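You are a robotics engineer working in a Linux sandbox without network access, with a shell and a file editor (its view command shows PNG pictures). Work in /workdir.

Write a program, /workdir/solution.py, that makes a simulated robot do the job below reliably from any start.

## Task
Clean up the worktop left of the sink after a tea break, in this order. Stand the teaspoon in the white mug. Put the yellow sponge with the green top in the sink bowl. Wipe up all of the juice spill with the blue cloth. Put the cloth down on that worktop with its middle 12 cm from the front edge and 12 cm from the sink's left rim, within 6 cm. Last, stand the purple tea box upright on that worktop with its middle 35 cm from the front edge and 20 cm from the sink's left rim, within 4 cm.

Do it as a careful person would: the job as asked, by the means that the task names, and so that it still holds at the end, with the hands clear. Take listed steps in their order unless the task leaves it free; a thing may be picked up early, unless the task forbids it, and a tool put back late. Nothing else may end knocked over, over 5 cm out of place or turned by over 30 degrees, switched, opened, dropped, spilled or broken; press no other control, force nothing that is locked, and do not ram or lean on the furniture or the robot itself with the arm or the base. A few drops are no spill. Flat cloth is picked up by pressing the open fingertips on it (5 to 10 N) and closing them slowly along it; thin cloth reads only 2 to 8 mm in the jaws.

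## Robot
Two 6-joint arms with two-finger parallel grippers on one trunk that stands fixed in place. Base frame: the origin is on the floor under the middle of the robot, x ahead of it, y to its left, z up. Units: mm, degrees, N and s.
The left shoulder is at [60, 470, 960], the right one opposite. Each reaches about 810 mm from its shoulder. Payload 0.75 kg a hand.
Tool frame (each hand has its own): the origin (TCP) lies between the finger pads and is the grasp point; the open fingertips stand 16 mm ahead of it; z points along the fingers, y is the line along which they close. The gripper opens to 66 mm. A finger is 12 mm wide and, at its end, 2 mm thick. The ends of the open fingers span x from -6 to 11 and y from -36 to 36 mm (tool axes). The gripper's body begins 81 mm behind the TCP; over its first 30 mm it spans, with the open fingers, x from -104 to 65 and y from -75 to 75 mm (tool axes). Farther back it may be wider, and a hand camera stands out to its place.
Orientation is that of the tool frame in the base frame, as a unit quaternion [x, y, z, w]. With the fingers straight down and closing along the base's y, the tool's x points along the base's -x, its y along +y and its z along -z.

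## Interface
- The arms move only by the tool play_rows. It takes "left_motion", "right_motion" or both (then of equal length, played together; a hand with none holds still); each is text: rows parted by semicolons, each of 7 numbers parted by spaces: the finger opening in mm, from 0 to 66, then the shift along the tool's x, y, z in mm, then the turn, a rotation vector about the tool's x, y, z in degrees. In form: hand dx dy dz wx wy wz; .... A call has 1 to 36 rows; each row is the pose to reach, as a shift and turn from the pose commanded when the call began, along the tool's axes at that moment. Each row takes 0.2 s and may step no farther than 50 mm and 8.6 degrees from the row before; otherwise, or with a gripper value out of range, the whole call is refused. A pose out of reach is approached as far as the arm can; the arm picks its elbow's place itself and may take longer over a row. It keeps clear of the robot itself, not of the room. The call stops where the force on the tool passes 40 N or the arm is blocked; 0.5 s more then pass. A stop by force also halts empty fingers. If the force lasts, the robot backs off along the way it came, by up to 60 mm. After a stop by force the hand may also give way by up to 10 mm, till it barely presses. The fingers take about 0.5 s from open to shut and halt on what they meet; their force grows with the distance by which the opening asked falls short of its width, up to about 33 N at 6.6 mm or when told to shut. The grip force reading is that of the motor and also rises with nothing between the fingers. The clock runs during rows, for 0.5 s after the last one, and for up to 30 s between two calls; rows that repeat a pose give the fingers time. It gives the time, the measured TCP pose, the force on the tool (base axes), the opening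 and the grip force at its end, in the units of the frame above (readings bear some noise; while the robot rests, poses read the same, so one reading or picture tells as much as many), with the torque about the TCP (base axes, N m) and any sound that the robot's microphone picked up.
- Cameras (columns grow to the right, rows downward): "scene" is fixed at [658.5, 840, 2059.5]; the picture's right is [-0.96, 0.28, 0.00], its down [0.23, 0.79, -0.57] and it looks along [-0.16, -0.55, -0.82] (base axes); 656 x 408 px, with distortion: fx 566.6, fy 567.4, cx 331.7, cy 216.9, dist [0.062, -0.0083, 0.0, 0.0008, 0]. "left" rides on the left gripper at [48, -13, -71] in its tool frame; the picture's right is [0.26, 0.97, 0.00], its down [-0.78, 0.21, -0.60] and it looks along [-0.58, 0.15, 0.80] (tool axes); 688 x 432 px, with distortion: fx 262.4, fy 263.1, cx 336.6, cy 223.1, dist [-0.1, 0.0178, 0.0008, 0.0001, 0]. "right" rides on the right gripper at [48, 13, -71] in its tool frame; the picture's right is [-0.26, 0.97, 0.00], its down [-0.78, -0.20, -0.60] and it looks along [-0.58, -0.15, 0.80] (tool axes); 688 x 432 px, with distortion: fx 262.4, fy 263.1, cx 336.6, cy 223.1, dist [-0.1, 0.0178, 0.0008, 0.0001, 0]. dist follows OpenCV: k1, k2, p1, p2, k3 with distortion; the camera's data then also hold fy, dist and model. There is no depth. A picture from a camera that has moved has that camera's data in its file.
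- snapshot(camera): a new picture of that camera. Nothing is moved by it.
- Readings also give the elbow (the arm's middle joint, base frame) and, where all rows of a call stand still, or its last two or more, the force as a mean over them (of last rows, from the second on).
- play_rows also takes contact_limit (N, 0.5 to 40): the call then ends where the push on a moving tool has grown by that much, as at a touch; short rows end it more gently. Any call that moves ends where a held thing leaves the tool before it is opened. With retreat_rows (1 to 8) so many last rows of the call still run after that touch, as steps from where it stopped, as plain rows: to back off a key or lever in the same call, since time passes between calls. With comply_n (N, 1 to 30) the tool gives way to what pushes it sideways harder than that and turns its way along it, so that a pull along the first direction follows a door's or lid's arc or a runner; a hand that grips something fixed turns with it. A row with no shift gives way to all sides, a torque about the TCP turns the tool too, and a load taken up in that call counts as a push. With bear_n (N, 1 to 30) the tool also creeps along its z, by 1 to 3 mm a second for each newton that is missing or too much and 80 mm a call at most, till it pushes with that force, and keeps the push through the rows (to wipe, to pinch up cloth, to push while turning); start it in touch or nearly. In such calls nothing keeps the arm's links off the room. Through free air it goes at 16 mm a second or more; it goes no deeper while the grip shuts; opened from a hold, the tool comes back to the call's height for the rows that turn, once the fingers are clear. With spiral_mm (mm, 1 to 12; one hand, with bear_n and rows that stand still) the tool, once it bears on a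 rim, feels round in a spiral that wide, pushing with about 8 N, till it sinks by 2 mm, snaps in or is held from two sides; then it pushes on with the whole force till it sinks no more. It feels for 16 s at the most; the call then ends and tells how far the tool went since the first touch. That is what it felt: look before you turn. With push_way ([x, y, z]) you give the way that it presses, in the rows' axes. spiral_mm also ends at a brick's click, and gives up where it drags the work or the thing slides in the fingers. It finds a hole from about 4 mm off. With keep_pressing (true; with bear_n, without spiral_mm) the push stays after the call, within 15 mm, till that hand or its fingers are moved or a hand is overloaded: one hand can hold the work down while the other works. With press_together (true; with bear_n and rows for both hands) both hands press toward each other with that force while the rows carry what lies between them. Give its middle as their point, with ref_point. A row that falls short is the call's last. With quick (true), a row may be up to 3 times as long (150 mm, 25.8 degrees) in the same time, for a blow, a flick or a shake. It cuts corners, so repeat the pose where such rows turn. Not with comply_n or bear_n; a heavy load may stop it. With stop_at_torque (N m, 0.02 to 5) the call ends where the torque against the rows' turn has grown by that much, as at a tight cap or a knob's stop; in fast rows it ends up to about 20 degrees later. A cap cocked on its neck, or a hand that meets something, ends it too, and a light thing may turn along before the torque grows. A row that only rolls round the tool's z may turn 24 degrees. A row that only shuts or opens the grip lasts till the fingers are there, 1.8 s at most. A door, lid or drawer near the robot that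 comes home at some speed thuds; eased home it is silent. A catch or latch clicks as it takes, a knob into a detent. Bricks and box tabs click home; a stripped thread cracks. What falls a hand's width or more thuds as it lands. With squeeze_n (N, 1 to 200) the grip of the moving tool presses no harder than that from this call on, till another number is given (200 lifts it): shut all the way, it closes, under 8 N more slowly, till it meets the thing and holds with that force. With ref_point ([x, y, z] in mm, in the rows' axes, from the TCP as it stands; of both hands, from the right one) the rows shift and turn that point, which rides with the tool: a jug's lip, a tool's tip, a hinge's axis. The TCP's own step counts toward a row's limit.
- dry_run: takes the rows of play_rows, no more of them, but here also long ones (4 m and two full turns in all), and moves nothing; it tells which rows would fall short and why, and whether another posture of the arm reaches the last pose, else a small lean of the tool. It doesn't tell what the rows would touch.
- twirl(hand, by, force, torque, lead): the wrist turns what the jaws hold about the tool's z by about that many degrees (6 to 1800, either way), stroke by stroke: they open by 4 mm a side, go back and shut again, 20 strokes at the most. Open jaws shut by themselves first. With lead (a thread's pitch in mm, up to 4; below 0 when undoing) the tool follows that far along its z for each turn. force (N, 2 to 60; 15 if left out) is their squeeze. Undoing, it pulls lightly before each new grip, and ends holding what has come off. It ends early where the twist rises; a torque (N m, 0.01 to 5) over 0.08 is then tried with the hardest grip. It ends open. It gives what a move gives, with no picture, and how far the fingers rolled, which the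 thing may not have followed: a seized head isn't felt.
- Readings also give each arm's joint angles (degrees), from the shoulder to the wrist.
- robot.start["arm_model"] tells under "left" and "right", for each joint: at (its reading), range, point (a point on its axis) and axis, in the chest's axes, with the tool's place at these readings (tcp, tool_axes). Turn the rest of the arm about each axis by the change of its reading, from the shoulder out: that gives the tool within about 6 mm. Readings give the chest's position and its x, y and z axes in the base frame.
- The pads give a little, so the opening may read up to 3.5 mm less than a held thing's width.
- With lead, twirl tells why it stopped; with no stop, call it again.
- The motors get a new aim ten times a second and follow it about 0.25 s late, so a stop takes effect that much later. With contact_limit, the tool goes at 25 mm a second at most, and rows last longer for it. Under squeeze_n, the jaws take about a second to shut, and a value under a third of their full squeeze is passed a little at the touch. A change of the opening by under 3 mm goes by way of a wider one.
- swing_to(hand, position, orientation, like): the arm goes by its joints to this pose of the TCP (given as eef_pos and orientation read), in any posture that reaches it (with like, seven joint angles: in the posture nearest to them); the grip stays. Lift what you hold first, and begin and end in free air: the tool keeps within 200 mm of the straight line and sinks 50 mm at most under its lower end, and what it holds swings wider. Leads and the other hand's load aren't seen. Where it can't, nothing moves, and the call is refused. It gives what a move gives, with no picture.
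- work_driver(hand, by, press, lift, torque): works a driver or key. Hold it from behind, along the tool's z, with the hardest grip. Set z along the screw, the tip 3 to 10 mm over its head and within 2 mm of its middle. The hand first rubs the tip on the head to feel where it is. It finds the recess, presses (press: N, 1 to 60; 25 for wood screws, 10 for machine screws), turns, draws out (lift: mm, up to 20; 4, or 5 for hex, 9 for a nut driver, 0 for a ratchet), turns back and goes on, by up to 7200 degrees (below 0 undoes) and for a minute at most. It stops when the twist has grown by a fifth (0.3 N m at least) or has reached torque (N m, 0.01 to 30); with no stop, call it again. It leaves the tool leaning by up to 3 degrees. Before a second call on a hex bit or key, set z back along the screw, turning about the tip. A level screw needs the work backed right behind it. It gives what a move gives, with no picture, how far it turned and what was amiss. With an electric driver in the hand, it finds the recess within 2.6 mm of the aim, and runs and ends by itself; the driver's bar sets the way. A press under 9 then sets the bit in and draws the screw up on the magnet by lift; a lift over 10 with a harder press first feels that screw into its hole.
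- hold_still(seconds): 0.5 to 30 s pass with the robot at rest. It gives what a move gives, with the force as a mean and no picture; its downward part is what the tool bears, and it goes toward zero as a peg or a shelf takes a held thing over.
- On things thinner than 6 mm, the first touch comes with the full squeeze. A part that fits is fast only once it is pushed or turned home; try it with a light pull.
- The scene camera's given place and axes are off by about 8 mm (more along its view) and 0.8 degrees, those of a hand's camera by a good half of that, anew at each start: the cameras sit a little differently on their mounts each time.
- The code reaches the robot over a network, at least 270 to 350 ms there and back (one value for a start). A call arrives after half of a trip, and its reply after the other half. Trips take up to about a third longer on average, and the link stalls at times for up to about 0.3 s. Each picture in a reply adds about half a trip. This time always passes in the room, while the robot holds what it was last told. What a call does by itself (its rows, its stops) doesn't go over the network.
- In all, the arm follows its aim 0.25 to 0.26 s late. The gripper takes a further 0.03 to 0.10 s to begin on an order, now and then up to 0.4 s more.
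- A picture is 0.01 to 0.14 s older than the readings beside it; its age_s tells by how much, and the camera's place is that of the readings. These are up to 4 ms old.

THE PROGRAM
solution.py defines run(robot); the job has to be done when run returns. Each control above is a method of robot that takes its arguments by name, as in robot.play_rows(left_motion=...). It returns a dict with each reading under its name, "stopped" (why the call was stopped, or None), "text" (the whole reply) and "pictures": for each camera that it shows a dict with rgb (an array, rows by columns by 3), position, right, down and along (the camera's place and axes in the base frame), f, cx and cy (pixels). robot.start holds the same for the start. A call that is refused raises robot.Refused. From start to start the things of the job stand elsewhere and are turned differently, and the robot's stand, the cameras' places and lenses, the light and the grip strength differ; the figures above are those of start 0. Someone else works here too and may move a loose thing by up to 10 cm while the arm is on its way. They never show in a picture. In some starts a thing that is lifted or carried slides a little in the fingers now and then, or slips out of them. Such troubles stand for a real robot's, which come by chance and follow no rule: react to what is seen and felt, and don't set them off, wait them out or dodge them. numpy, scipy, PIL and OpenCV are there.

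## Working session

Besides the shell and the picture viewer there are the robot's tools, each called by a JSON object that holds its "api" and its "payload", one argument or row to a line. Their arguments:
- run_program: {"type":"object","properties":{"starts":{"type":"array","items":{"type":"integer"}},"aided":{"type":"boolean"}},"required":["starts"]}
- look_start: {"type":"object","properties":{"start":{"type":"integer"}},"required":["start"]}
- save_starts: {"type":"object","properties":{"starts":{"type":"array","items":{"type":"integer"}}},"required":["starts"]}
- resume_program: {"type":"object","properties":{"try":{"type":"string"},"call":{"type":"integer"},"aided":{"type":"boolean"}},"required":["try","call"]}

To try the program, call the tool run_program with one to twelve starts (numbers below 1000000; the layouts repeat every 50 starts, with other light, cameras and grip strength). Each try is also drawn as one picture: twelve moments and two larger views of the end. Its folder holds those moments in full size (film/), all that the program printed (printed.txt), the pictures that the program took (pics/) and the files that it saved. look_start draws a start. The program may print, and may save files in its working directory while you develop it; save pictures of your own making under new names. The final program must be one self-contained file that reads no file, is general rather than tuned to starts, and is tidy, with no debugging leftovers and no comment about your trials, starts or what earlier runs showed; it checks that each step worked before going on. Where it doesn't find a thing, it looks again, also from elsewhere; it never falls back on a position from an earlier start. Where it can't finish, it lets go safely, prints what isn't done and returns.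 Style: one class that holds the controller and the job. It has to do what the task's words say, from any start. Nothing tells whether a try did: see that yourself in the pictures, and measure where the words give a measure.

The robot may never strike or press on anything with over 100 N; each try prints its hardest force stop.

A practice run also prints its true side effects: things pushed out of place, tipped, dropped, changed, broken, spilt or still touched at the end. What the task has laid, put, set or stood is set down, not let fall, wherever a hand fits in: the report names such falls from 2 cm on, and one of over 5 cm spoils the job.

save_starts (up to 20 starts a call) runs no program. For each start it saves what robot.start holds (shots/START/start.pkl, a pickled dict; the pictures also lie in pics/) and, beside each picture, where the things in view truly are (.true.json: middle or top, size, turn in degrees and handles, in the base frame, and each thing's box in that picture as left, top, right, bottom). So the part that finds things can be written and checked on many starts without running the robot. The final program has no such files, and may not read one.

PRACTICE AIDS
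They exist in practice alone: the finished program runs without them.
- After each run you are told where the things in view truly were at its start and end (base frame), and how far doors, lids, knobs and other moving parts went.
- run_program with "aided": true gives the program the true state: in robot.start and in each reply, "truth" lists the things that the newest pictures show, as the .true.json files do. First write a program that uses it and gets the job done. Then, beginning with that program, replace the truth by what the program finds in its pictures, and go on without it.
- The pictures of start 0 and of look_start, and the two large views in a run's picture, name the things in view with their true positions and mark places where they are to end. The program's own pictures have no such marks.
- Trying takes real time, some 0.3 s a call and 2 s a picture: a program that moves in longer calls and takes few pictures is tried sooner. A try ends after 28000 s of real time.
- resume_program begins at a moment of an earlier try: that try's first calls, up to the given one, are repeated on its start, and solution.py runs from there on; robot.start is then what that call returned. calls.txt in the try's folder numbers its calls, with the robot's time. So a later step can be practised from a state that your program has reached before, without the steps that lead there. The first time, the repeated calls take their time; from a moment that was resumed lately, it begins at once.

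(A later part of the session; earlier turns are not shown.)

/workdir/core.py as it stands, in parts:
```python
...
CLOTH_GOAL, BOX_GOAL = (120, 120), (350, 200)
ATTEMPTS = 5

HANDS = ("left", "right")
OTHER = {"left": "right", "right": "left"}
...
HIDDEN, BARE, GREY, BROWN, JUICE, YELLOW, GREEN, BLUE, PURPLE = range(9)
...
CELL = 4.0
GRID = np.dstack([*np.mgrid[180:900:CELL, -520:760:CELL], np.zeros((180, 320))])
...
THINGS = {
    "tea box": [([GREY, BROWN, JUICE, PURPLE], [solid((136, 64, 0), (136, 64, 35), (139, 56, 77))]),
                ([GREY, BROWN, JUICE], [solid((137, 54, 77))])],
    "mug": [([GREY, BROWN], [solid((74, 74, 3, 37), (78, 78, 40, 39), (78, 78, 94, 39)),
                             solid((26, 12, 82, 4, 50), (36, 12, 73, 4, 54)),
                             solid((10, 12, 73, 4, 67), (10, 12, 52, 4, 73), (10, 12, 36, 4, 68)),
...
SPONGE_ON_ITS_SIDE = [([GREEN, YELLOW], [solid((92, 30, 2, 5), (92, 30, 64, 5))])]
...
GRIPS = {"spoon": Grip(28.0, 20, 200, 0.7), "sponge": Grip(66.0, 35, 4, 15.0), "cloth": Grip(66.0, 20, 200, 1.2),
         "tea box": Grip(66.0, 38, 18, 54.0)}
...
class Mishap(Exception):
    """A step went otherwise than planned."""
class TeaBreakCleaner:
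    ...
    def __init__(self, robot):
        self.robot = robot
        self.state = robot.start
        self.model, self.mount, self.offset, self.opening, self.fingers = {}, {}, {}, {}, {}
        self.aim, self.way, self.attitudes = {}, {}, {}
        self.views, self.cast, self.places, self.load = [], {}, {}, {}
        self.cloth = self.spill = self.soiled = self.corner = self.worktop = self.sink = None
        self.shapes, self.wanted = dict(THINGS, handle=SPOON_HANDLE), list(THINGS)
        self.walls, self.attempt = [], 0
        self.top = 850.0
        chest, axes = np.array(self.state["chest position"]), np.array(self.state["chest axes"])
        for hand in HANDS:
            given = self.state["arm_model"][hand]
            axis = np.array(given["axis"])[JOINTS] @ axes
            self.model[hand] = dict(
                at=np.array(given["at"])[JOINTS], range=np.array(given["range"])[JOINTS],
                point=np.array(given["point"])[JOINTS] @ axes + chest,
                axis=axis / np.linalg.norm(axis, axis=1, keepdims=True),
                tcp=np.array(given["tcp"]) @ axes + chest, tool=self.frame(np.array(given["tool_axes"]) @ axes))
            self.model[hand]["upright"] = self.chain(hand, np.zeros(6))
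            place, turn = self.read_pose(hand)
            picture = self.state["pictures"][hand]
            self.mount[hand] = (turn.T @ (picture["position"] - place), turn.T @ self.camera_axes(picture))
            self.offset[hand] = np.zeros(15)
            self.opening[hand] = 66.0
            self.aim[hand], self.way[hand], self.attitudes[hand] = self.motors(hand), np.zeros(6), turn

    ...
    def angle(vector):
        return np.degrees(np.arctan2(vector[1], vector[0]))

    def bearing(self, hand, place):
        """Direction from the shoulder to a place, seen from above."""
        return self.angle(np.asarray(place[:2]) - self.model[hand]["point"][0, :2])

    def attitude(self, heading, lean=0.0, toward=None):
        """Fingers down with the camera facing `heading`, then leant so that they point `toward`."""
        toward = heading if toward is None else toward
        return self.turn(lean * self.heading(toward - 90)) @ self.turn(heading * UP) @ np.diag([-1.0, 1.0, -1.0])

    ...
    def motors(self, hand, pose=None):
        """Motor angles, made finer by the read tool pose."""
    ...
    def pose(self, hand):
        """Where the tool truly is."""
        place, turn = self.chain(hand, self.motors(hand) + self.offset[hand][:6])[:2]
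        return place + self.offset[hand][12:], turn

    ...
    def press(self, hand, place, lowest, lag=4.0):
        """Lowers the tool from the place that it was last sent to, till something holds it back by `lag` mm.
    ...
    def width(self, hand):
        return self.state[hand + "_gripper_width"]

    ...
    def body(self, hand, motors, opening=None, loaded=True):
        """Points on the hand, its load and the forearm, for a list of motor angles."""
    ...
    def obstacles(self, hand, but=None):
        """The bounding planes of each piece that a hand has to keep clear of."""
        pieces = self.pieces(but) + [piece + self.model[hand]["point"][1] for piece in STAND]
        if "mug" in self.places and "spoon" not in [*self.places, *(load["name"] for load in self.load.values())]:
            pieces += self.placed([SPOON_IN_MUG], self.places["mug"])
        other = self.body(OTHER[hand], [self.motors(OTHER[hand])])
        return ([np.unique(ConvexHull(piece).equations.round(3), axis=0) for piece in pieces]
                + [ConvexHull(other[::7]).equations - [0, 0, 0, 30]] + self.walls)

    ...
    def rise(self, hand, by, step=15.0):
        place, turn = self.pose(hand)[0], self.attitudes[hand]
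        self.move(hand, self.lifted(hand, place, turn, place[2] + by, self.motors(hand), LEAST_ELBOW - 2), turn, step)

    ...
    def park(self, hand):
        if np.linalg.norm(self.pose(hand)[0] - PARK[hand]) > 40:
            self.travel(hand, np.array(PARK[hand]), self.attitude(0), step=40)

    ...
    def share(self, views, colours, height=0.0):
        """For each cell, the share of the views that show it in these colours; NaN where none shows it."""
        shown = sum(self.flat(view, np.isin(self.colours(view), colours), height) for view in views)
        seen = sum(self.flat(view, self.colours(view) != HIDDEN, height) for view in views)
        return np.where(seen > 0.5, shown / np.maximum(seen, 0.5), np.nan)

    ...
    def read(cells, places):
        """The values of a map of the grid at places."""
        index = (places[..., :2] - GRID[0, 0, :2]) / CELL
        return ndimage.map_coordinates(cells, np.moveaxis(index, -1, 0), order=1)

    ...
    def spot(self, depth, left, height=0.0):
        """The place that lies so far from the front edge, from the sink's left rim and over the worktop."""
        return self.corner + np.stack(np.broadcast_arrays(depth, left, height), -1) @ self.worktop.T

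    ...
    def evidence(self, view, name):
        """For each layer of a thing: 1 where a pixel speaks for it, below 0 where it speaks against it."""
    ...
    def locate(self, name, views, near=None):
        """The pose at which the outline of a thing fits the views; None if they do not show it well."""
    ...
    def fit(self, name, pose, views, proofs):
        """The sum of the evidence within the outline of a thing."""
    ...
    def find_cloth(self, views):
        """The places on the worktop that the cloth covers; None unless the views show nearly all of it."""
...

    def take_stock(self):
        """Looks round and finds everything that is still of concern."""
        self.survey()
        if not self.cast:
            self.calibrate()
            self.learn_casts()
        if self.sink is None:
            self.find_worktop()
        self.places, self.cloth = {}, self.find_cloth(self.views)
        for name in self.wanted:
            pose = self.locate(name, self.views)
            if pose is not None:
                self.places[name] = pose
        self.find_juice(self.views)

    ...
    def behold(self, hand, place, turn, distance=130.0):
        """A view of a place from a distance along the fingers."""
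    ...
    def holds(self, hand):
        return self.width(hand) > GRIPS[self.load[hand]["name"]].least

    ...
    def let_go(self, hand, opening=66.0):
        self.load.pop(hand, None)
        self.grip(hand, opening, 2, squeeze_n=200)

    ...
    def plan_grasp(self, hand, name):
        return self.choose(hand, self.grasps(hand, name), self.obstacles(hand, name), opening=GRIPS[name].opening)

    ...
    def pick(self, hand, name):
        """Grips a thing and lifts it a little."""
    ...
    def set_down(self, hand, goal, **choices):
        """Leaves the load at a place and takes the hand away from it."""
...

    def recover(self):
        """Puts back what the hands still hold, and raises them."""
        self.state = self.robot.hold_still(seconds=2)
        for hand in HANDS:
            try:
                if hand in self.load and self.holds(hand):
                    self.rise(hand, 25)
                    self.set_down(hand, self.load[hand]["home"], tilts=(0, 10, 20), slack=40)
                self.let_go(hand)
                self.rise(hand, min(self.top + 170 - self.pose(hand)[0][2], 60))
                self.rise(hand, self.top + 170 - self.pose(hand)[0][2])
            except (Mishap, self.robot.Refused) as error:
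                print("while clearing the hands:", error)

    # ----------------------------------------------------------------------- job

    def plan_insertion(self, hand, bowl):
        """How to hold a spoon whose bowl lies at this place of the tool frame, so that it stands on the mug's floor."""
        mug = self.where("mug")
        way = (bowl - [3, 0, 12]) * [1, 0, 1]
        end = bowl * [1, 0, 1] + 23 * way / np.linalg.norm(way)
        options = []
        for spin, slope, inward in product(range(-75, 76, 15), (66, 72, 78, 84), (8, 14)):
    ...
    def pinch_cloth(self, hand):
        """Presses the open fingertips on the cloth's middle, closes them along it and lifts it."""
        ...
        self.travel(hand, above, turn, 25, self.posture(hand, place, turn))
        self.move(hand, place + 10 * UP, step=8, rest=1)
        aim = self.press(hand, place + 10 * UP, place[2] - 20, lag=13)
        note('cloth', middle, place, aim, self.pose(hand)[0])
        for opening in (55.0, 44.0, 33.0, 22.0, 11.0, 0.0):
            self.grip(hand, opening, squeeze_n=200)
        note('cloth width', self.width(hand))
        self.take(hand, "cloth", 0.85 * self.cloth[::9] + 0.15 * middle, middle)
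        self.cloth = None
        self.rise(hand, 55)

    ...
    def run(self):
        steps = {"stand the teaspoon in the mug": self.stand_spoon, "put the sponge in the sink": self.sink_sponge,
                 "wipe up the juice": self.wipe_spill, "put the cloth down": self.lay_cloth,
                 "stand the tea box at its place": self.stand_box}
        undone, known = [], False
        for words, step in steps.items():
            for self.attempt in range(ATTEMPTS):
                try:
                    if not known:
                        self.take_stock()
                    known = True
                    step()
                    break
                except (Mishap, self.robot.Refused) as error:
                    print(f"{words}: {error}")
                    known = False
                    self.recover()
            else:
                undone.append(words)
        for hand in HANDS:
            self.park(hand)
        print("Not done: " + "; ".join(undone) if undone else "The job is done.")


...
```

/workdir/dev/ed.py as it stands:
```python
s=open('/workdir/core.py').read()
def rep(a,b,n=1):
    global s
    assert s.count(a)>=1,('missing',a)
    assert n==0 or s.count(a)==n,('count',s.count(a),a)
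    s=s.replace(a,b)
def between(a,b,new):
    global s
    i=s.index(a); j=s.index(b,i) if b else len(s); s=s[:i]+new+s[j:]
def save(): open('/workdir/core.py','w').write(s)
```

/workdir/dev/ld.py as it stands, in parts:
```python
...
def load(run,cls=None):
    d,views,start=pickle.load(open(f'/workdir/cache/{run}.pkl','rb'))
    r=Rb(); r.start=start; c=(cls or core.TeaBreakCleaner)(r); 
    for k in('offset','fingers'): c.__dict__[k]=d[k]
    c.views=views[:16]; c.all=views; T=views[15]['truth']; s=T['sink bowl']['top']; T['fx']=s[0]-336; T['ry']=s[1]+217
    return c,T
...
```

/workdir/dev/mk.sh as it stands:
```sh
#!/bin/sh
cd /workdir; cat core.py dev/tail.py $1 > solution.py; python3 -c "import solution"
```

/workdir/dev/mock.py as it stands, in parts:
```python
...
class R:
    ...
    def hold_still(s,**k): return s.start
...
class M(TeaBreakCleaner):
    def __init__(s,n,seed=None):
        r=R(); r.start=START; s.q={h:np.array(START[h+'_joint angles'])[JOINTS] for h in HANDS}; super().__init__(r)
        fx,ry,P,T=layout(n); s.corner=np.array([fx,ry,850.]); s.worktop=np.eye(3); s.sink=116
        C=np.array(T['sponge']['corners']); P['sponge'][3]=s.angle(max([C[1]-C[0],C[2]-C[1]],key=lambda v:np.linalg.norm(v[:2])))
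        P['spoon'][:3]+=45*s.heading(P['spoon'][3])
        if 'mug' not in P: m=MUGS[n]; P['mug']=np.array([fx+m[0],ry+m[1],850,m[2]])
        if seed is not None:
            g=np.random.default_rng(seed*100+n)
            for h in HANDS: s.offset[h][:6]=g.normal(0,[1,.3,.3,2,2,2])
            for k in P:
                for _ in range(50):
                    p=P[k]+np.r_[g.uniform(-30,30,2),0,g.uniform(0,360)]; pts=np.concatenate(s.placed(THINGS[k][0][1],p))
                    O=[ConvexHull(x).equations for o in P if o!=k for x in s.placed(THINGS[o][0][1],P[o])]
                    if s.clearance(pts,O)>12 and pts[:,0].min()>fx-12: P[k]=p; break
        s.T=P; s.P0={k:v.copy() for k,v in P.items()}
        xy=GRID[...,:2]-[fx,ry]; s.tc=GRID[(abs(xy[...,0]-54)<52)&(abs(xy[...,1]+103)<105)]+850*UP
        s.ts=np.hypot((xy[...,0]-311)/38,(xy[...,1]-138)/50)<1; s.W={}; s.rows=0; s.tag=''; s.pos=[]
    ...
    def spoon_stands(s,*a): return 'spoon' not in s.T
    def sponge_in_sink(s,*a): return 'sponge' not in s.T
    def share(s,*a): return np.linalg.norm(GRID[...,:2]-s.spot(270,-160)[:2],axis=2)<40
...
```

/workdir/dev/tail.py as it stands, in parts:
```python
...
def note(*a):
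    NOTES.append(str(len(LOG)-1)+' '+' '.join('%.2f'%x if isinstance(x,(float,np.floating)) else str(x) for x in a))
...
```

```bash
cd /workdir && cp core.py dev/core_v4.py && cat > /tmp/p1.py <<'EOF'
import sys; sys.path.insert(0,'/workdir/dev')
from ed import *
import ed
between('    def sink_sponge(self):','    def pinch_cloth(self, hand):','''    def sponge_lies_at(self, goal):
        """Whether the sponge shows about this place on the floor of the sink bowl."""
        view = self.behold("right", goal, self.attitude(self.bearing("right", goal), 20), 230)
        shown = self.share([view], [GREEN, YELLOW], goal[2] + 20 - self.top) > 0.5
        area = (shown & (np.linalg.norm(GRID[..., :2] - goal[:2], axis=2) < 150)).sum() * CELL ** 2
        note('sponge area', area)
        return 1500 < area < 14000

    def sink_sponge(self):
        goal = self.spot(self.sink + 155, -160, -138)
        if "sponge" in self.places or not self.sponge_lies_at(goal):
            if self.plan_grasp("right", "sponge") is None:
                self.park("right")
                self.pick("left", "sponge")
                between = self.spot(80, 0) * [1, 0, 1] + [0, 50, 0]
                self.set_down("left", between, slack=50, along=self.bearing("right", between))
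                heading = self.angle(self.attitudes["left"][:, 0])
                self.places["sponge"] = np.r_[self.pose("left")[0][:2], self.top, heading]
            self.park("left")
            self.pick("right", "sponge")
            walls = [self.spot(*np.meshgrid(depths, lefts, (-200, 0))).reshape(-1, 3)
                     for depths, lefts in (((0, self.sink + 40), (-600, 0)), ((0, 600), (-55, 0)))]
            self.walls = [ConvexHull(wall).equations for wall in walls]
            self.set_down("right", goal, tilts=(0, 6, 12, 18), slack=30)
            if not self.sponge_lies_at(goal):
                raise Mishap("the sponge is not to be seen in the sink")
        self.walls = []
        self.wanted.remove("sponge")

''')
save()
EOF
python3 /tmp/p1.py; sed -i 's/sponge_in_sink/sponge_lies_at/' dev/mock.py; ls runs | tail -20
```

```text
016_start5
017_start17
017_start5
018_start1
018_start19
018_start5
018_start7
019_start0
019_start1
019_start12
019_start16
019_start18
019_start3
019_start6
019_start8
020_start0
020_start55
020_start6
020_start63
020_start67
```

```bash
cd /workdir && cat > /tmp/p2.py <<'EOF'
import sys; sys.path.insert(0,'/workdir/dev')
from ed import *
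rep('''            walls = [self.spot(*np.meshgrid(depths, lefts, (-200, 0))).reshape(-1, 3)
                     for depths, lefts in (((0, self.sink + 40), (-600, 0)), ((0, 600), (-55, 0)))]
            self.walls = [ConvexHull(wall).equations for wall in walls]
''','')
rep('''        self.walls = []
        self.wanted.remove("sponge")''','''        self.wanted.remove("sponge")''')
rep('''        self.walls, self.attempt = [], 0
        self.top = 850.0
''','''        self.top, self.attempt = 850.0, 0
''')
rep('''        other = self.body(OTHER[hand], [self.motors(OTHER[hand])])
''','''        if hand == "right" and self.sink is not None:
            pieces += [self.spot(*np.meshgrid(depths, lefts, (-200, 0))).reshape(-1, 3)
                       for depths, lefts in (((0, self.sink + 40), (-600, 0)), ((0, 600), (-55, 0)))]
        other = self.body(OTHER[hand], [self.motors(OTHER[hand])])
''')
rep(''' - [0, 0, 0, 30]] + self.walls)''',''' - [0, 0, 0, 30]])''')
between('    def recover(self):','    # ----------------------------------------------------------------------- job','''    def put_back(self, hand):
        if self.holds(hand):
            self.rise(hand, 25)
            tilts = (0,) if self.load[hand]["name"] in ("spoon", "tea box") else (0, 10, -15, 20)
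            self.set_down(hand, self.load[hand]["home"], tilts=tilts, slack=40)

    def put_below(self, hand):
        if self.holds(hand):
            self.press(hand, self.pose(hand)[0], self.top - SINK_DEPTH)

    def withdraw(self, hand):
        self.let_go(hand)
        self.rise(hand, min(self.top + 170 - self.pose(hand)[0][2], 60))
        self.rise(hand, self.top + 170 - self.pose(hand)[0][2])

    def recover(self):
        """Puts back what the hands still hold, or else lowers it where it is, and raises them."""
        self.state = self.robot.hold_still(seconds=2)
        for hand, remedy in product(HANDS, (self.put_back, self.put_below, self.withdraw)):
            self.succeeds(f"clear the {hand} hand", remedy, hand)

    def succeeds(self, words, action, *arguments):
        """Whether an action runs to its end; if not, says why."""
        try:
            action(*arguments)
        except (Mishap, self.robot.Refused) as error:
            print(f"{words}: {error}")
            return False
        return True

''')
rep('''        return self.width(hand) > GRIPS[self.load[hand]["name"]].least''','''        return hand in self.load and self.width(hand) > GRIPS[self.load[hand]["name"]].least''')
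rep('''ATTEMPTS = 5
''','''SINK_DEPTH = 138
ATTEMPTS = 5
''')
rep('-160, -138)','-160, -SINK_DEPTH)')
between('''        undone, known = [], False''','''        print("Not done''','''        undone, known = [], False
        for words, step in steps.items():
            for self.attempt in range(ATTEMPTS):
                known = (known or self.succeeds("look round", self.take_stock)) and self.succeeds(words, step)
                if known:
                    break
                self.recover()
            else:
                undone.append(words)
        for hand in HANDS:
            self.succeeds(f"clear the {hand} hand", self.park, hand)
''')
rep('''        self.places, self.cloth = {}, self.find_cloth(self.views)
''','''        self.places, self.cloth = {}, self.find_cloth(self.views)
        if self.attempt and "sponge" in self.wanted:
            self.shapes["sponge"] = max(THINGS["sponge"], SPONGE_ON_ITS_SIDE, key=self.fit_sponge)
''')
rep('''    def take_stock(self):''','''    def fit_sponge(self, shape):
        """How well the look round agrees with the sponge lying in this way."""
        self.shapes["sponge"] = shape
        pose = self.locate("sponge", self.views)
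        proofs = [self.evidence(view, "sponge") for view in self.views]
        return -np.inf if pose is None else self.fit("sponge", pose, self.views, proofs)

    def take_stock(self):''')
rep('''        self.cloth = None
        self.rise(hand, 55)''','''        self.cloth, self.load[hand]["home"] = None, self.spot(*CLOTH_GOAL)
        self.rise(hand, 55)''')
save()
EOF
python3 /tmp/p2.py; cat dev/t21.py; cat dev/lay.py; cat dev/ld.py; nproc
```

```text
from t10 import *
from t20 import sweep
N=[]; core.note=lambda *a:N.append(a)
for run in RUNS[int(sys.argv[1])::2]:
    c,T=load(run); c.offset={h:np.zeros(15) for h in core.HANDS}; c.survey=lambda:0; N.clear(); t=time.time(); c.take_stock(); t=time.time()-t
    o='%2s'%run[9:]+' %3.0f%3.0f %4.0f'%(*(c.corner[:2]-[T['fx'],T['ry']]),c.sink)
    for n in NM:
        p=tp(c,T,n); p[:3]+=45*c.heading(p[3])*(n=='spoon'); o+=' |'+df(c.places.get(n),p,n)
    print(o,(c.cloth.mean(0)-T['blue cloth']['centre'])[:2].round(),c.spill.sum(),[int(a[2]) for a in N],sweep(c,T,['left']),sweep(c,T,['right']),'%.0fs'%t,flush=True)
import pickle,numpy as np,json,glob
def layout(s):
    T={}
    for f in glob.glob(f'/workdir/shots/{s}/pics/*.true.json'):
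        d=json.load(open(f)); d=d if isinstance(d,list) else d.get('things',d)
        for t in d: T[t['name']]=t
    sk=T['sink bowl']['top']; fx,ry=sk[0]-336,sk[1]+217
    P={k:np.r_[T[n].get('centre',T[n].get('top'))[:2],850,T[n].get('yaw',0)] for k,n in (('spoon','teaspoon'),('mug','mug white'),('sponge','sponge'),('tea box','tea box')) if n in T}
    return fx,ry,P,T
if __name__=='__main__':
  for s in range(20):
    fx,ry,P,T=layout(s)
    print(s,'%.0f %.0f'%(fx,ry),' | '.join('%s %.0f %.0f %.0f'%(n[:5],p[0]-fx,p[1]-ry,p[3]) for n,p in P.items()))
  print({k:v for k,v in T['sponge'].items()}); print([(n,np.round(np.array(t.get('centre',t.get('top')))-[fx,ry,850]).tolist(),t.get('size')) for n,t in T.items()])
import sys,glob,os,pickle,time,cv2,numpy as np; sys.path.insert(0,'/workdir/dev'); sys.path.insert(0,'/workdir')
np.set_printoptions(precision=1,suppress=True,linewidth=200)
import core
from mont import mont
RUNS=sorted([os.path.basename(f)[:-4] for f in glob.glob('/workdir/cache/*.pkl')],key=lambda s:(int(s.split('start')[1]),s))
class Rb: pass
def load(run,cls=None):
    d,views,start=pickle.load(open(f'/workdir/cache/{run}.pkl','rb'))
    r=Rb(); r.start=start; c=(cls or core.TeaBreakCleaner)(r); 
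    for k in('offset','fingers'): c.__dict__[k]=d[k]
    c.views=views[:16]; c.all=views; T=views[15]['truth']; s=T['sink bowl']['top']; T['fx']=s[0]-336; T['ry']=s[1]+217
    return c,T
def g(im,p=.7): return (255*(np.clip(im,0,255)/255.)**p).astype(np.uint8)[...,::-1].copy()
PAL=np.array([[0,0,0],[200,200,200],[90,90,90],[40,70,120],[0,140,255],[0,230,230],[0,170,0],[255,80,0],[200,0,160]],np.uint8)
from replay import Replay
def rload(run):
    """controller of a full run (end state) and a view getter"""
    r=Replay(run); c=core.TeaBreakCleaner(r); c.__dict__.update(pickle.load(open(f'/workdir/runs/{run}/ctl.pkl','rb')))
    def at(i):
        j=i
        while r.L[j][0]=='snapshot': j-=1
        c.state=r.L[j][2]; r.i=i-1; return c.look(r.L[i][1]['camera'])
    c.at=at; return c,r
core.note=lambda *a: print(*a)
2
```

```bash
cd /workdir && sh dev/mk.sh && python3 - <<'EOF'
s=open('/workdir/dev/mock.py').read()
s=s.replace("        if seed is not None:\n            g=np","        if seed is not None and seed>=10:\n            nfx,nry={1:(340,-100),2:(290,0),3:(340,0)}[seed//10]\n            for k in P: P[k][:2]+=[nfx-fx,nry-ry]\n            fx,ry=nfx,nry; s.corner=np.array([fx,ry,850.])\n        if seed is not None and seed%10:\n            g=np")
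open('/workdir/dev/mock.py','w').write(s)
EOF
cd dev && python3 lay.py | head -20; (timeout 2000 python3 mock.py 0 19 1,2 > /tmp/m1.txt 2>&1 &) ; (timeout 2000 python3 mock.py 0 19 10,3 > /tmp/m2.txt 2>&1 &) ; sleep 240; cat /tmp/m1.txt /tmp/m2.txt
```

```text
0 340 -50 spoon 170 343 -106 | mug 192 474 177 | spong 27 77 0 | tea b 46 277 94
1 290 -50 spoon 201 229 -6 | mug 298 466 -108 | spong 99 88 0 | tea b 31 266 89
2 339 -50 spoon 205 275 60 | mug 346 411 76 | spong 82 112 0 | tea b 84 278 95
3 339 -50 spoon 148 228 80 | mug 255 353 13 | spong 52 130 0 | tea b 32 279 -93
4 290 -100 spoon 200 287 6 | mug 244 418 -65 | spong 92 102 0 | tea b 37 275 -68
5 289 -100 spoon 209 324 158 | spong 63 68 0 | tea b 43 253 111
6 290 -50 spoon 224 235 -101 | mug 193 470 169 | spong 36 137 0 | tea b 29 266 -78
7 339 -50 spoon 138 133 -113 | mug 326 427 76 | spong 40 149 0 | tea b 107 251 0
8 340 -50 spoon 184 236 88 | mug 281 371 108 | spong 59 146 0 | tea b 73 281 170
9 290 -100 spoon 194 205 -174 | mug 211 391 -20 | spong 133 105 0 | tea b 50 270 -90
10 289 -50 spoon 250 307 -17 | spong 49 84 0 | tea b 48 270 -90
11 289 -100 spoon 146 203 -130 | mug 252 400 -4 | spong 134 61 0 | tea b 36 270 -90
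12 289 -100 spoon 225 114 -90 | mug 313 370 -61 | spong 99 164 0 | tea b 94 276 174
13 289 -100 spoon 183 271 -111 | mug 238 466 -66 | spong 131 80 0 | tea b 47 281 -106
14 290 -50 spoon 190 326 -147 | spong 94 79 0 | tea b 53 283 108
15 290 -100 spoon 121 275 97 | mug 275 440 21 | spong 60 122 0 | tea b 37 270 -90
16 290 -100 spoon 211 320 -73 | spong 100 111 0 | tea b 51 273 -147
17 290 -100 spoon 178 204 -173 | spong 99 90 0 | tea b 39 247 -109
18 289 -100 spoon 285 257 -139 | spong 62 120 0 | tea b 68 280 -67
19 289 -100 spoon 189 205 -106 | mug 93 404 21 | spong 158 79 0 | tea b 61 207 -127
```

{"api": "run_program", "payload": {
  "starts": [5,52,54,59,60,61,63,64],
  "aided": true
}}

```text
start 5: the program ran to its end; ended at 498 s after 271 calls; force stops 0; side effects: none; picture: runs/021_start5/film.png
truly, at the start (base frame, mm): teaspoon middle [498.0, 224.0, 857.0], turned 158.0 degrees; sponge middle [352.0, -32.0, 866.0]; sink bowl top [625.0, -317.0, 712.0], turned -90.0 degrees; blue cloth middle [344.0, -203.0, 856.0], its own corners [[295.0, -90.0, 851.0], [297.0, -108.0, 860.0], [311.0, -93.0, 857.0], [309.0, -98.0, 855.0]], 27% lying open; left worktop top [638.0, 530.0, 850.0], turned -90.0 degrees; tea box middle [332.0, 153.0, 889.0], turned 111.0 degrees; mug middle [429.0, 351.0, 897.0], turned 88.0 degrees
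truly, at the end (base frame, mm): mug white top [428.0, 333.0, 857.0], turned 88.0 degrees; sponge middle [579.0, -257.0, 725.0]; sink bowl top [625.0, -317.0, 712.0], turned -90.0 degrees; blue cloth middle [415.0, -6.0, 864.0], its own corners [[332.0, -88.0, 863.0], [331.0, -65.0, 886.0], [316.0, -59.0, 885.0], [324.0, -63.0, 882.0]], 23% lying open; left worktop top [638.0, 530.0, 850.0], turned -90.0 degrees; tea box middle [634.0, 103.0, 889.0], turned 146.0 degrees; mug middle [429.0, 351.0, 897.0], turned 88.0 degrees
truly, parts that move: tap lever turns from 0 (shut) to 24 (open) degrees: -0 at the start, -0 to -0 on the way, -0 at the end; tap spout turns from 0 (shut) to 100 (open) degrees: 0 at the start, 0 to 0 on the way, 0 at the end
put the sponge in the sink: the right hand cannot reach [ 580. -264.  737.]
The job is done.

start 52: the program ran to its end; ended at 789 s after 441 calls; force stops 0; side effects: none; picture: runs/021_start52/film.png
truly, at the start (base frame, mm): teaspoon middle [544.0, 225.0, 857.0], turned 60.0 degrees; mug white top [685.0, 361.0, 857.0], turned 76.0 degrees; sponge middle [421.0, 62.0, 866.0]; sink bowl top [676.0, -267.0, 712.0], turned -90.0 degrees; blue cloth middle [394.0, -153.0, 856.0], its own corners [[345.0, -40.0, 851.0], [347.0, -58.0, 860.0], [361.0, -43.0, 857.0], [359.0, -48.0, 855.0]], 27% lying open; left worktop top [688.0, 580.0, 850.0], turned -90.0 degrees; tea box middle [423.0, 228.0, 889.0], turned 95.0 degrees; mug middle [689.0, 378.0, 897.0], turned 76.0 degrees
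truly, at the end (base frame, mm): teaspoon middle [668.0, 369.0, 917.0], turned -11.0 degrees; mug white top [685.0, 361.0, 857.0], turned 76.0 degrees; sponge middle [605.0, -208.0, 726.0]; sink bowl top [676.0, -267.0, 712.0], turned -90.0 degrees; blue cloth middle [470.0, 59.0, 865.0], its own corners [[391.0, -28.0, 879.0], [393.0, -7.0, 892.0], [380.0, -6.0, 886.0], [388.0, -7.0, 886.0]], 22% lying open; left worktop top [688.0, 580.0, 850.0], turned -90.0 degrees; tea box middle [685.0, 150.0, 889.0], turned 153.0 degrees
truly, parts that move: tap lever turns from 0 (shut) to 24 (open) degrees: -0 at the start, -0 to -0 on the way, -0 at the end; tap spout turns from 0 (shut) to 100 (open) degrees: 0 at the start, 0 to 0 on the way, 0 at the end
stand the teaspoon in the mug: the spoon is not to be seen in the mug
stand the teaspoon in the mug: the spoon is not to be seen
stand the teaspoon in the mug: the spoon is not to be seen
stand the teaspoon in the mug: the spoon is not to be seen
stand the teaspoon in the mug: the spoon is not to be seen
Not done: stand the teaspoon in the mug

start 54: the program ran to its end; ended at 412 s after 235 calls; force stops 0; side effects: none; picture: runs/021_start54/film.png
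truly, at the start (base frame, mm): teaspoon middle [490.0, 187.0, 857.0], turned 6.0 degrees; mug white top [534.0, 318.0, 857.0], turned -65.0 degrees; sponge middle [382.0, 2.0, 866.0]; sink bowl top [625.0, -317.0, 712.0], turned -90.0 degrees; blue cloth middle [344.0, -203.0, 856.0], its own corners [[295.0, -90.0, 851.0], [297.0, -108.0, 860.0], [311.0, -93.0, 857.0], [309.0, -98.0, 855.0]], 27% lying open; tea box middle [327.0, 175.0, 889.0], turned -68.0 degrees; mug middle [542.0, 302.0, 897.0], turned -65.0 degrees
truly, at the end (base frame, mm): teaspoon middle [552.0, 310.0, 920.0], turned 161.0 degrees; mug white top [534.0, 318.0, 857.0], turned -65.0 degrees; sponge middle [562.0, -255.0, 726.0]; sink bowl top [625.0, -317.0, 712.0], turned -90.0 degrees; blue cloth middle [414.0, 10.0, 866.0], its own corners [[339.0, -68.0, 852.0], [335.0, -47.0, 890.0], [319.0, -40.0, 890.0], [328.0, -45.0, 886.0]], 21% lying open; tea box middle [635.0, 100.0, 889.0], turned -34.0 degrees; mug middle [542.0, 302.0, 897.0], turned -65.0 degrees
truly, parts that move: tap lever turns from 0 (shut) to 24 (open) degrees: -0 at the start, -0 to -0 on the way, -0 at the end; left sink cupboard door turns from 0 (shut) to 105 (open) degrees: 0 at the start, 0 to 0 on the way, 0 at the end; tap spout turns from 0 (shut) to 100 (open) degrees: 0 at the start, 0 to 0 on the way, 0 at the end
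The job is done.

start 59: the program ran to its end; ended at 764 s after 419 calls; force stops 0; side effects: none; picture: runs/021_start59/film.png
truly, at the start (base frame, mm): teaspoon middle [484.0, 105.0, 857.0], turned -174.0 degrees; sponge middle [423.0, 5.0, 866.0]; sink bowl top [625.0, -317.0, 712.0], turned -90.0 degrees; blue cloth middle [344.0, -203.0, 856.0], its own corners [[295.0, -90.0, 851.0], [297.0, -108.0, 860.0], [311.0, -93.0, 857.0], [309.0, -98.0, 855.0]], 27% lying open; left worktop top [638.0, 530.0, 850.0], turned -90.0 degrees; tea box middle [340.0, 170.0, 889.0], turned -90.0 degrees; sink plug middle [580.0, 830.0, 873.0], turned -90.0 degrees; dish brush middle [585.0, 1015.0, 870.0], turned -85.0 degrees
truly, at the end (base frame, mm): teaspoon middle [517.0, 282.0, 919.0], turned 153.0 degrees; sponge middle [553.0, -256.0, 726.0]; sink bowl top [625.0, -317.0, 712.0], turned -90.0 degrees; blue cloth middle [412.0, 18.0, 866.0], its own corners [[337.0, -60.0, 870.0], [318.0, -19.0, 893.0], [307.0, -18.0, 888.0], [316.0, -22.0, 887.0]], 21% lying open; left worktop top [638.0, 530.0, 850.0], turned -90.0 degrees; tea box middle [633.0, 102.0, 889.0], turned -33.0 degrees; mug middle [518.0, 285.0, 897.0], turned -20.0 degrees
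truly, parts that move: tap lever turns from 0 (shut) to 24 (open) degrees: -0 at the start, -0 to -0 on the way, -0 at the end; left sink cupboard door turns from 0 (shut) to 105 (open) degrees: 0 at the start, 0 to 0 on the way, 0 at the end; tap spout turns from 0 (shut) to 100 (open) degrees: 0 at the start, 0 to 0 on the way, 0 at the end
stand the teaspoon in the mug: the spoon has turned in the fingers
stand the teaspoon in the mug: the fingers have missed the spoon
stand the teaspoon in the mug: the spoon has turned in the fingers
The job is done.

start 60: the program ran to its end; ended at 390 s after 209 calls; force stops 0; side effects: none; picture: runs/021_start60/film.png
truly, at the start (base frame, mm): teaspoon middle [539.0, 257.0, 857.0], turned -17.0 degrees; sponge middle [338.0, 34.0, 866.0]; sink bowl top [625.0, -267.0, 712.0], turned -90.0 degrees; blue cloth middle [344.0, -153.0, 856.0], its own corners [[295.0, -40.0, 851.0], [297.0, -58.0, 860.0], [311.0, -43.0, 857.0], [309.0, -48.0, 855.0]], 27% lying open; left worktop top [638.0, 580.0, 850.0], turned -90.0 degrees; tea box middle [337.0, 220.0, 889.0], turned -90.0 degrees; mug middle [432.0, 409.0, 897.0], turned 124.0 degrees
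truly, at the end (base frame, mm): teaspoon middle [451.0, 377.0, 919.0], turned 127.0 degrees; sponge middle [555.0, -208.0, 726.0]; sink bowl top [625.0, -267.0, 712.0], turned -90.0 degrees; blue cloth middle [410.0, 70.0, 866.0], its own corners [[312.0, 12.0, 851.0], [329.0, 8.0, 890.0], [316.0, 9.0, 882.0], [320.0, 26.0, 861.0]], 21% lying open; left worktop top [638.0, 580.0, 850.0], turned -90.0 degrees; tea box middle [634.0, 148.0, 889.0], turned -30.0 degrees; mug middle [432.0, 409.0, 897.0], turned 124.0 degrees
truly, parts that move: tap spout turns from 0 (shut) to 100 (open) degrees: 0 at the start, 0 to 0 on the way, 0 at the end; tap lever turns from 0 (shut) to 24 (open) degrees: -0 at the start, -0 to -0 on the way, -0 at the end; left sink cupboard door turns from 0 (shut) to 105 (open) degrees: 0 at the start, 0 to 0 on the way, 0 at the end
The job is done.

start 61: the program ran to its end; ended at 403 s after 213 calls; force stops 0; side effects: none; picture: runs/021_start61/film.png
truly, at the start (base frame, mm): teaspoon middle [435.0, 103.0, 857.0], turned -130.0 degrees; mug white top [541.0, 300.0, 857.0], turned -4.0 degrees; sponge middle [423.0, -39.0, 866.0]; sink bowl top [625.0, -317.0, 712.0], turned -90.0 degrees; blue cloth middle [344.0, -203.0, 856.0], its own corners [[295.0, -90.0, 851.0], [297.0, -108.0, 860.0], [311.0, -93.0, 857.0], [309.0, -98.0, 855.0]], 27% lying open; left worktop top [638.0, 530.0, 850.0], turned -90.0 degrees; tea box middle [325.0, 170.0, 889.0], turned -90.0 degrees; mug middle [559.0, 299.0, 897.0], turned -4.0 degrees
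truly, at the end (base frame, mm): teaspoon middle [556.0, 287.0, 920.0], turned 126.0 degrees; mug white top [541.0, 300.0, 857.0], turned -4.0 degrees; sponge middle [567.0, -270.0, 741.0]; sink bowl top [625.0, -317.0, 712.0], turned -90.0 degrees; blue cloth middle [414.0, 13.0, 865.0], its own corners [[343.0, -67.0, 853.0], [339.0, -47.0, 888.0], [328.0, -49.0, 881.0], [340.0, -53.0, 880.0]], 22% lying open; left worktop top [638.0, 530.0, 850.0], turned -90.0 degrees; tea box middle [634.0, 97.0, 889.0], turned -33.0 degrees; mug middle [559.0, 299.0, 897.0], turned -4.0 degrees
truly, parts that move: left sink cupboard door turns from 0 (shut) to 105 (open) degrees: 0 at the start, 0 to 0 on the way, 0 at the end; tap spout turns from 0 (shut) to 100 (open) degrees: 0 at the start, 0 to 0 on the way, 0 at the end; tap lever turns from 0 (shut) to 24 (open) degrees: -0 at the start, -0 to -0 on the way, -0 at the end
The job is done.

start 63: the program ran to its end; ended at 432 s after 234 calls; force stops 1, the hardest at 40 N; side effects: none; picture: runs/021_start63/film.png
truly, at the start (base frame, mm): teaspoon middle [472.0, 171.0, 857.0], turned -111.0 degrees; sponge middle [420.0, -20.0, 866.0]; sink bowl top [625.0, -317.0, 712.0], turned -90.0 degrees; blue cloth middle [344.0, -203.0, 856.0], its own corners [[295.0, -90.0, 851.0], [297.0, -108.0, 860.0], [311.0, -93.0, 857.0], [309.0, -98.0, 855.0]], 27% lying open; left worktop top [638.0, 530.0, 850.0], turned -90.0 degrees; tea box middle [336.0, 181.0, 889.0], turned -106.0 degrees; mug middle [534.0, 349.0, 897.0], turned -66.0 degrees
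truly, at the end (base frame, mm): teaspoon middle [546.0, 360.0, 920.0], turned 170.0 degrees; sponge middle [553.0, -262.0, 726.0]; sink bowl top [625.0, -317.0, 712.0], turned -90.0 degrees; blue cloth middle [425.0, -1.0, 860.0], its own corners [[345.0, -91.0, 851.0], [344.0, -66.0, 862.0], [331.0, -63.0, 860.0], [337.0, -66.0, 855.0]], 26% lying open; left worktop top [638.0, 530.0, 850.0], turned -90.0 degrees; tea box middle [636.0, 102.0, 889.0], turned 147.0 degrees; mug middle [534.0, 349.0, 897.0], turned -66.0 degrees
truly, parts that move: tap lever turns from 0 (shut) to 24 (open) degrees: -0 at the start, -0 to -0 on the way, -0 at the end; left sink cupboard door turns from 0 (shut) to 105 (open) degrees: 0 at the start, 0 to 0 on the way, 0 at the end; tap spout turns from 0 (shut) to 100 (open) degrees: 0 at the start, 0 to 0 on the way, 0 at the end
The job is done.

start 64: the program ran to its end; ended at 433 s after 235 calls; force stops 0; side effects: none; picture: runs/021_start64/film.png
truly, at the start (base frame, mm): teaspoon middle [480.0, 276.0, 857.0], turned -147.0 degrees; mug white top [493.0, 462.0, 857.0], turned -29.0 degrees; sponge middle [384.0, 29.0, 866.0]; sink bowl top [625.0, -267.0, 712.0], turned -90.0 degrees; blue cloth middle [344.0, -153.0, 856.0], its own corners [[295.0, -40.0, 851.0], [297.0, -58.0, 860.0], [311.0, -43.0, 857.0], [309.0, -48.0, 855.0]], 27% lying open; tea box middle [343.0, 233.0, 889.0], turned 108.0 degrees; mug middle [509.0, 453.0, 897.0], turned -29.0 degrees
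truly, at the end (base frame, mm): teaspoon middle [514.0, 457.0, 921.0], turned 162.0 degrees; mug white top [493.0, 462.0, 857.0], turned -29.0 degrees; sponge middle [559.0, -204.0, 726.0]; sink bowl top [625.0, -267.0, 712.0], turned -90.0 degrees; blue cloth middle [410.0, 65.0, 863.0], its own corners [[319.0, -13.0, 851.0], [330.0, -3.0, 870.0], [316.0, 3.0, 862.0], [321.0, 5.0, 861.0]], 23% lying open; tea box middle [632.0, 151.0, 889.0], turned 150.0 degrees; mug middle [509.0, 453.0, 897.0], turned -29.0 degrees
truly, parts that move: tap spout turns from 0 (shut) to 100 (open) degrees: 0 at the start, 0 to 0 on the way, 0 at the end; tap lever turns from 0 (shut) to 24 (open) degrees: -0 at the start, -0 to -0 on the way, -0 at the end
The job is done.
```

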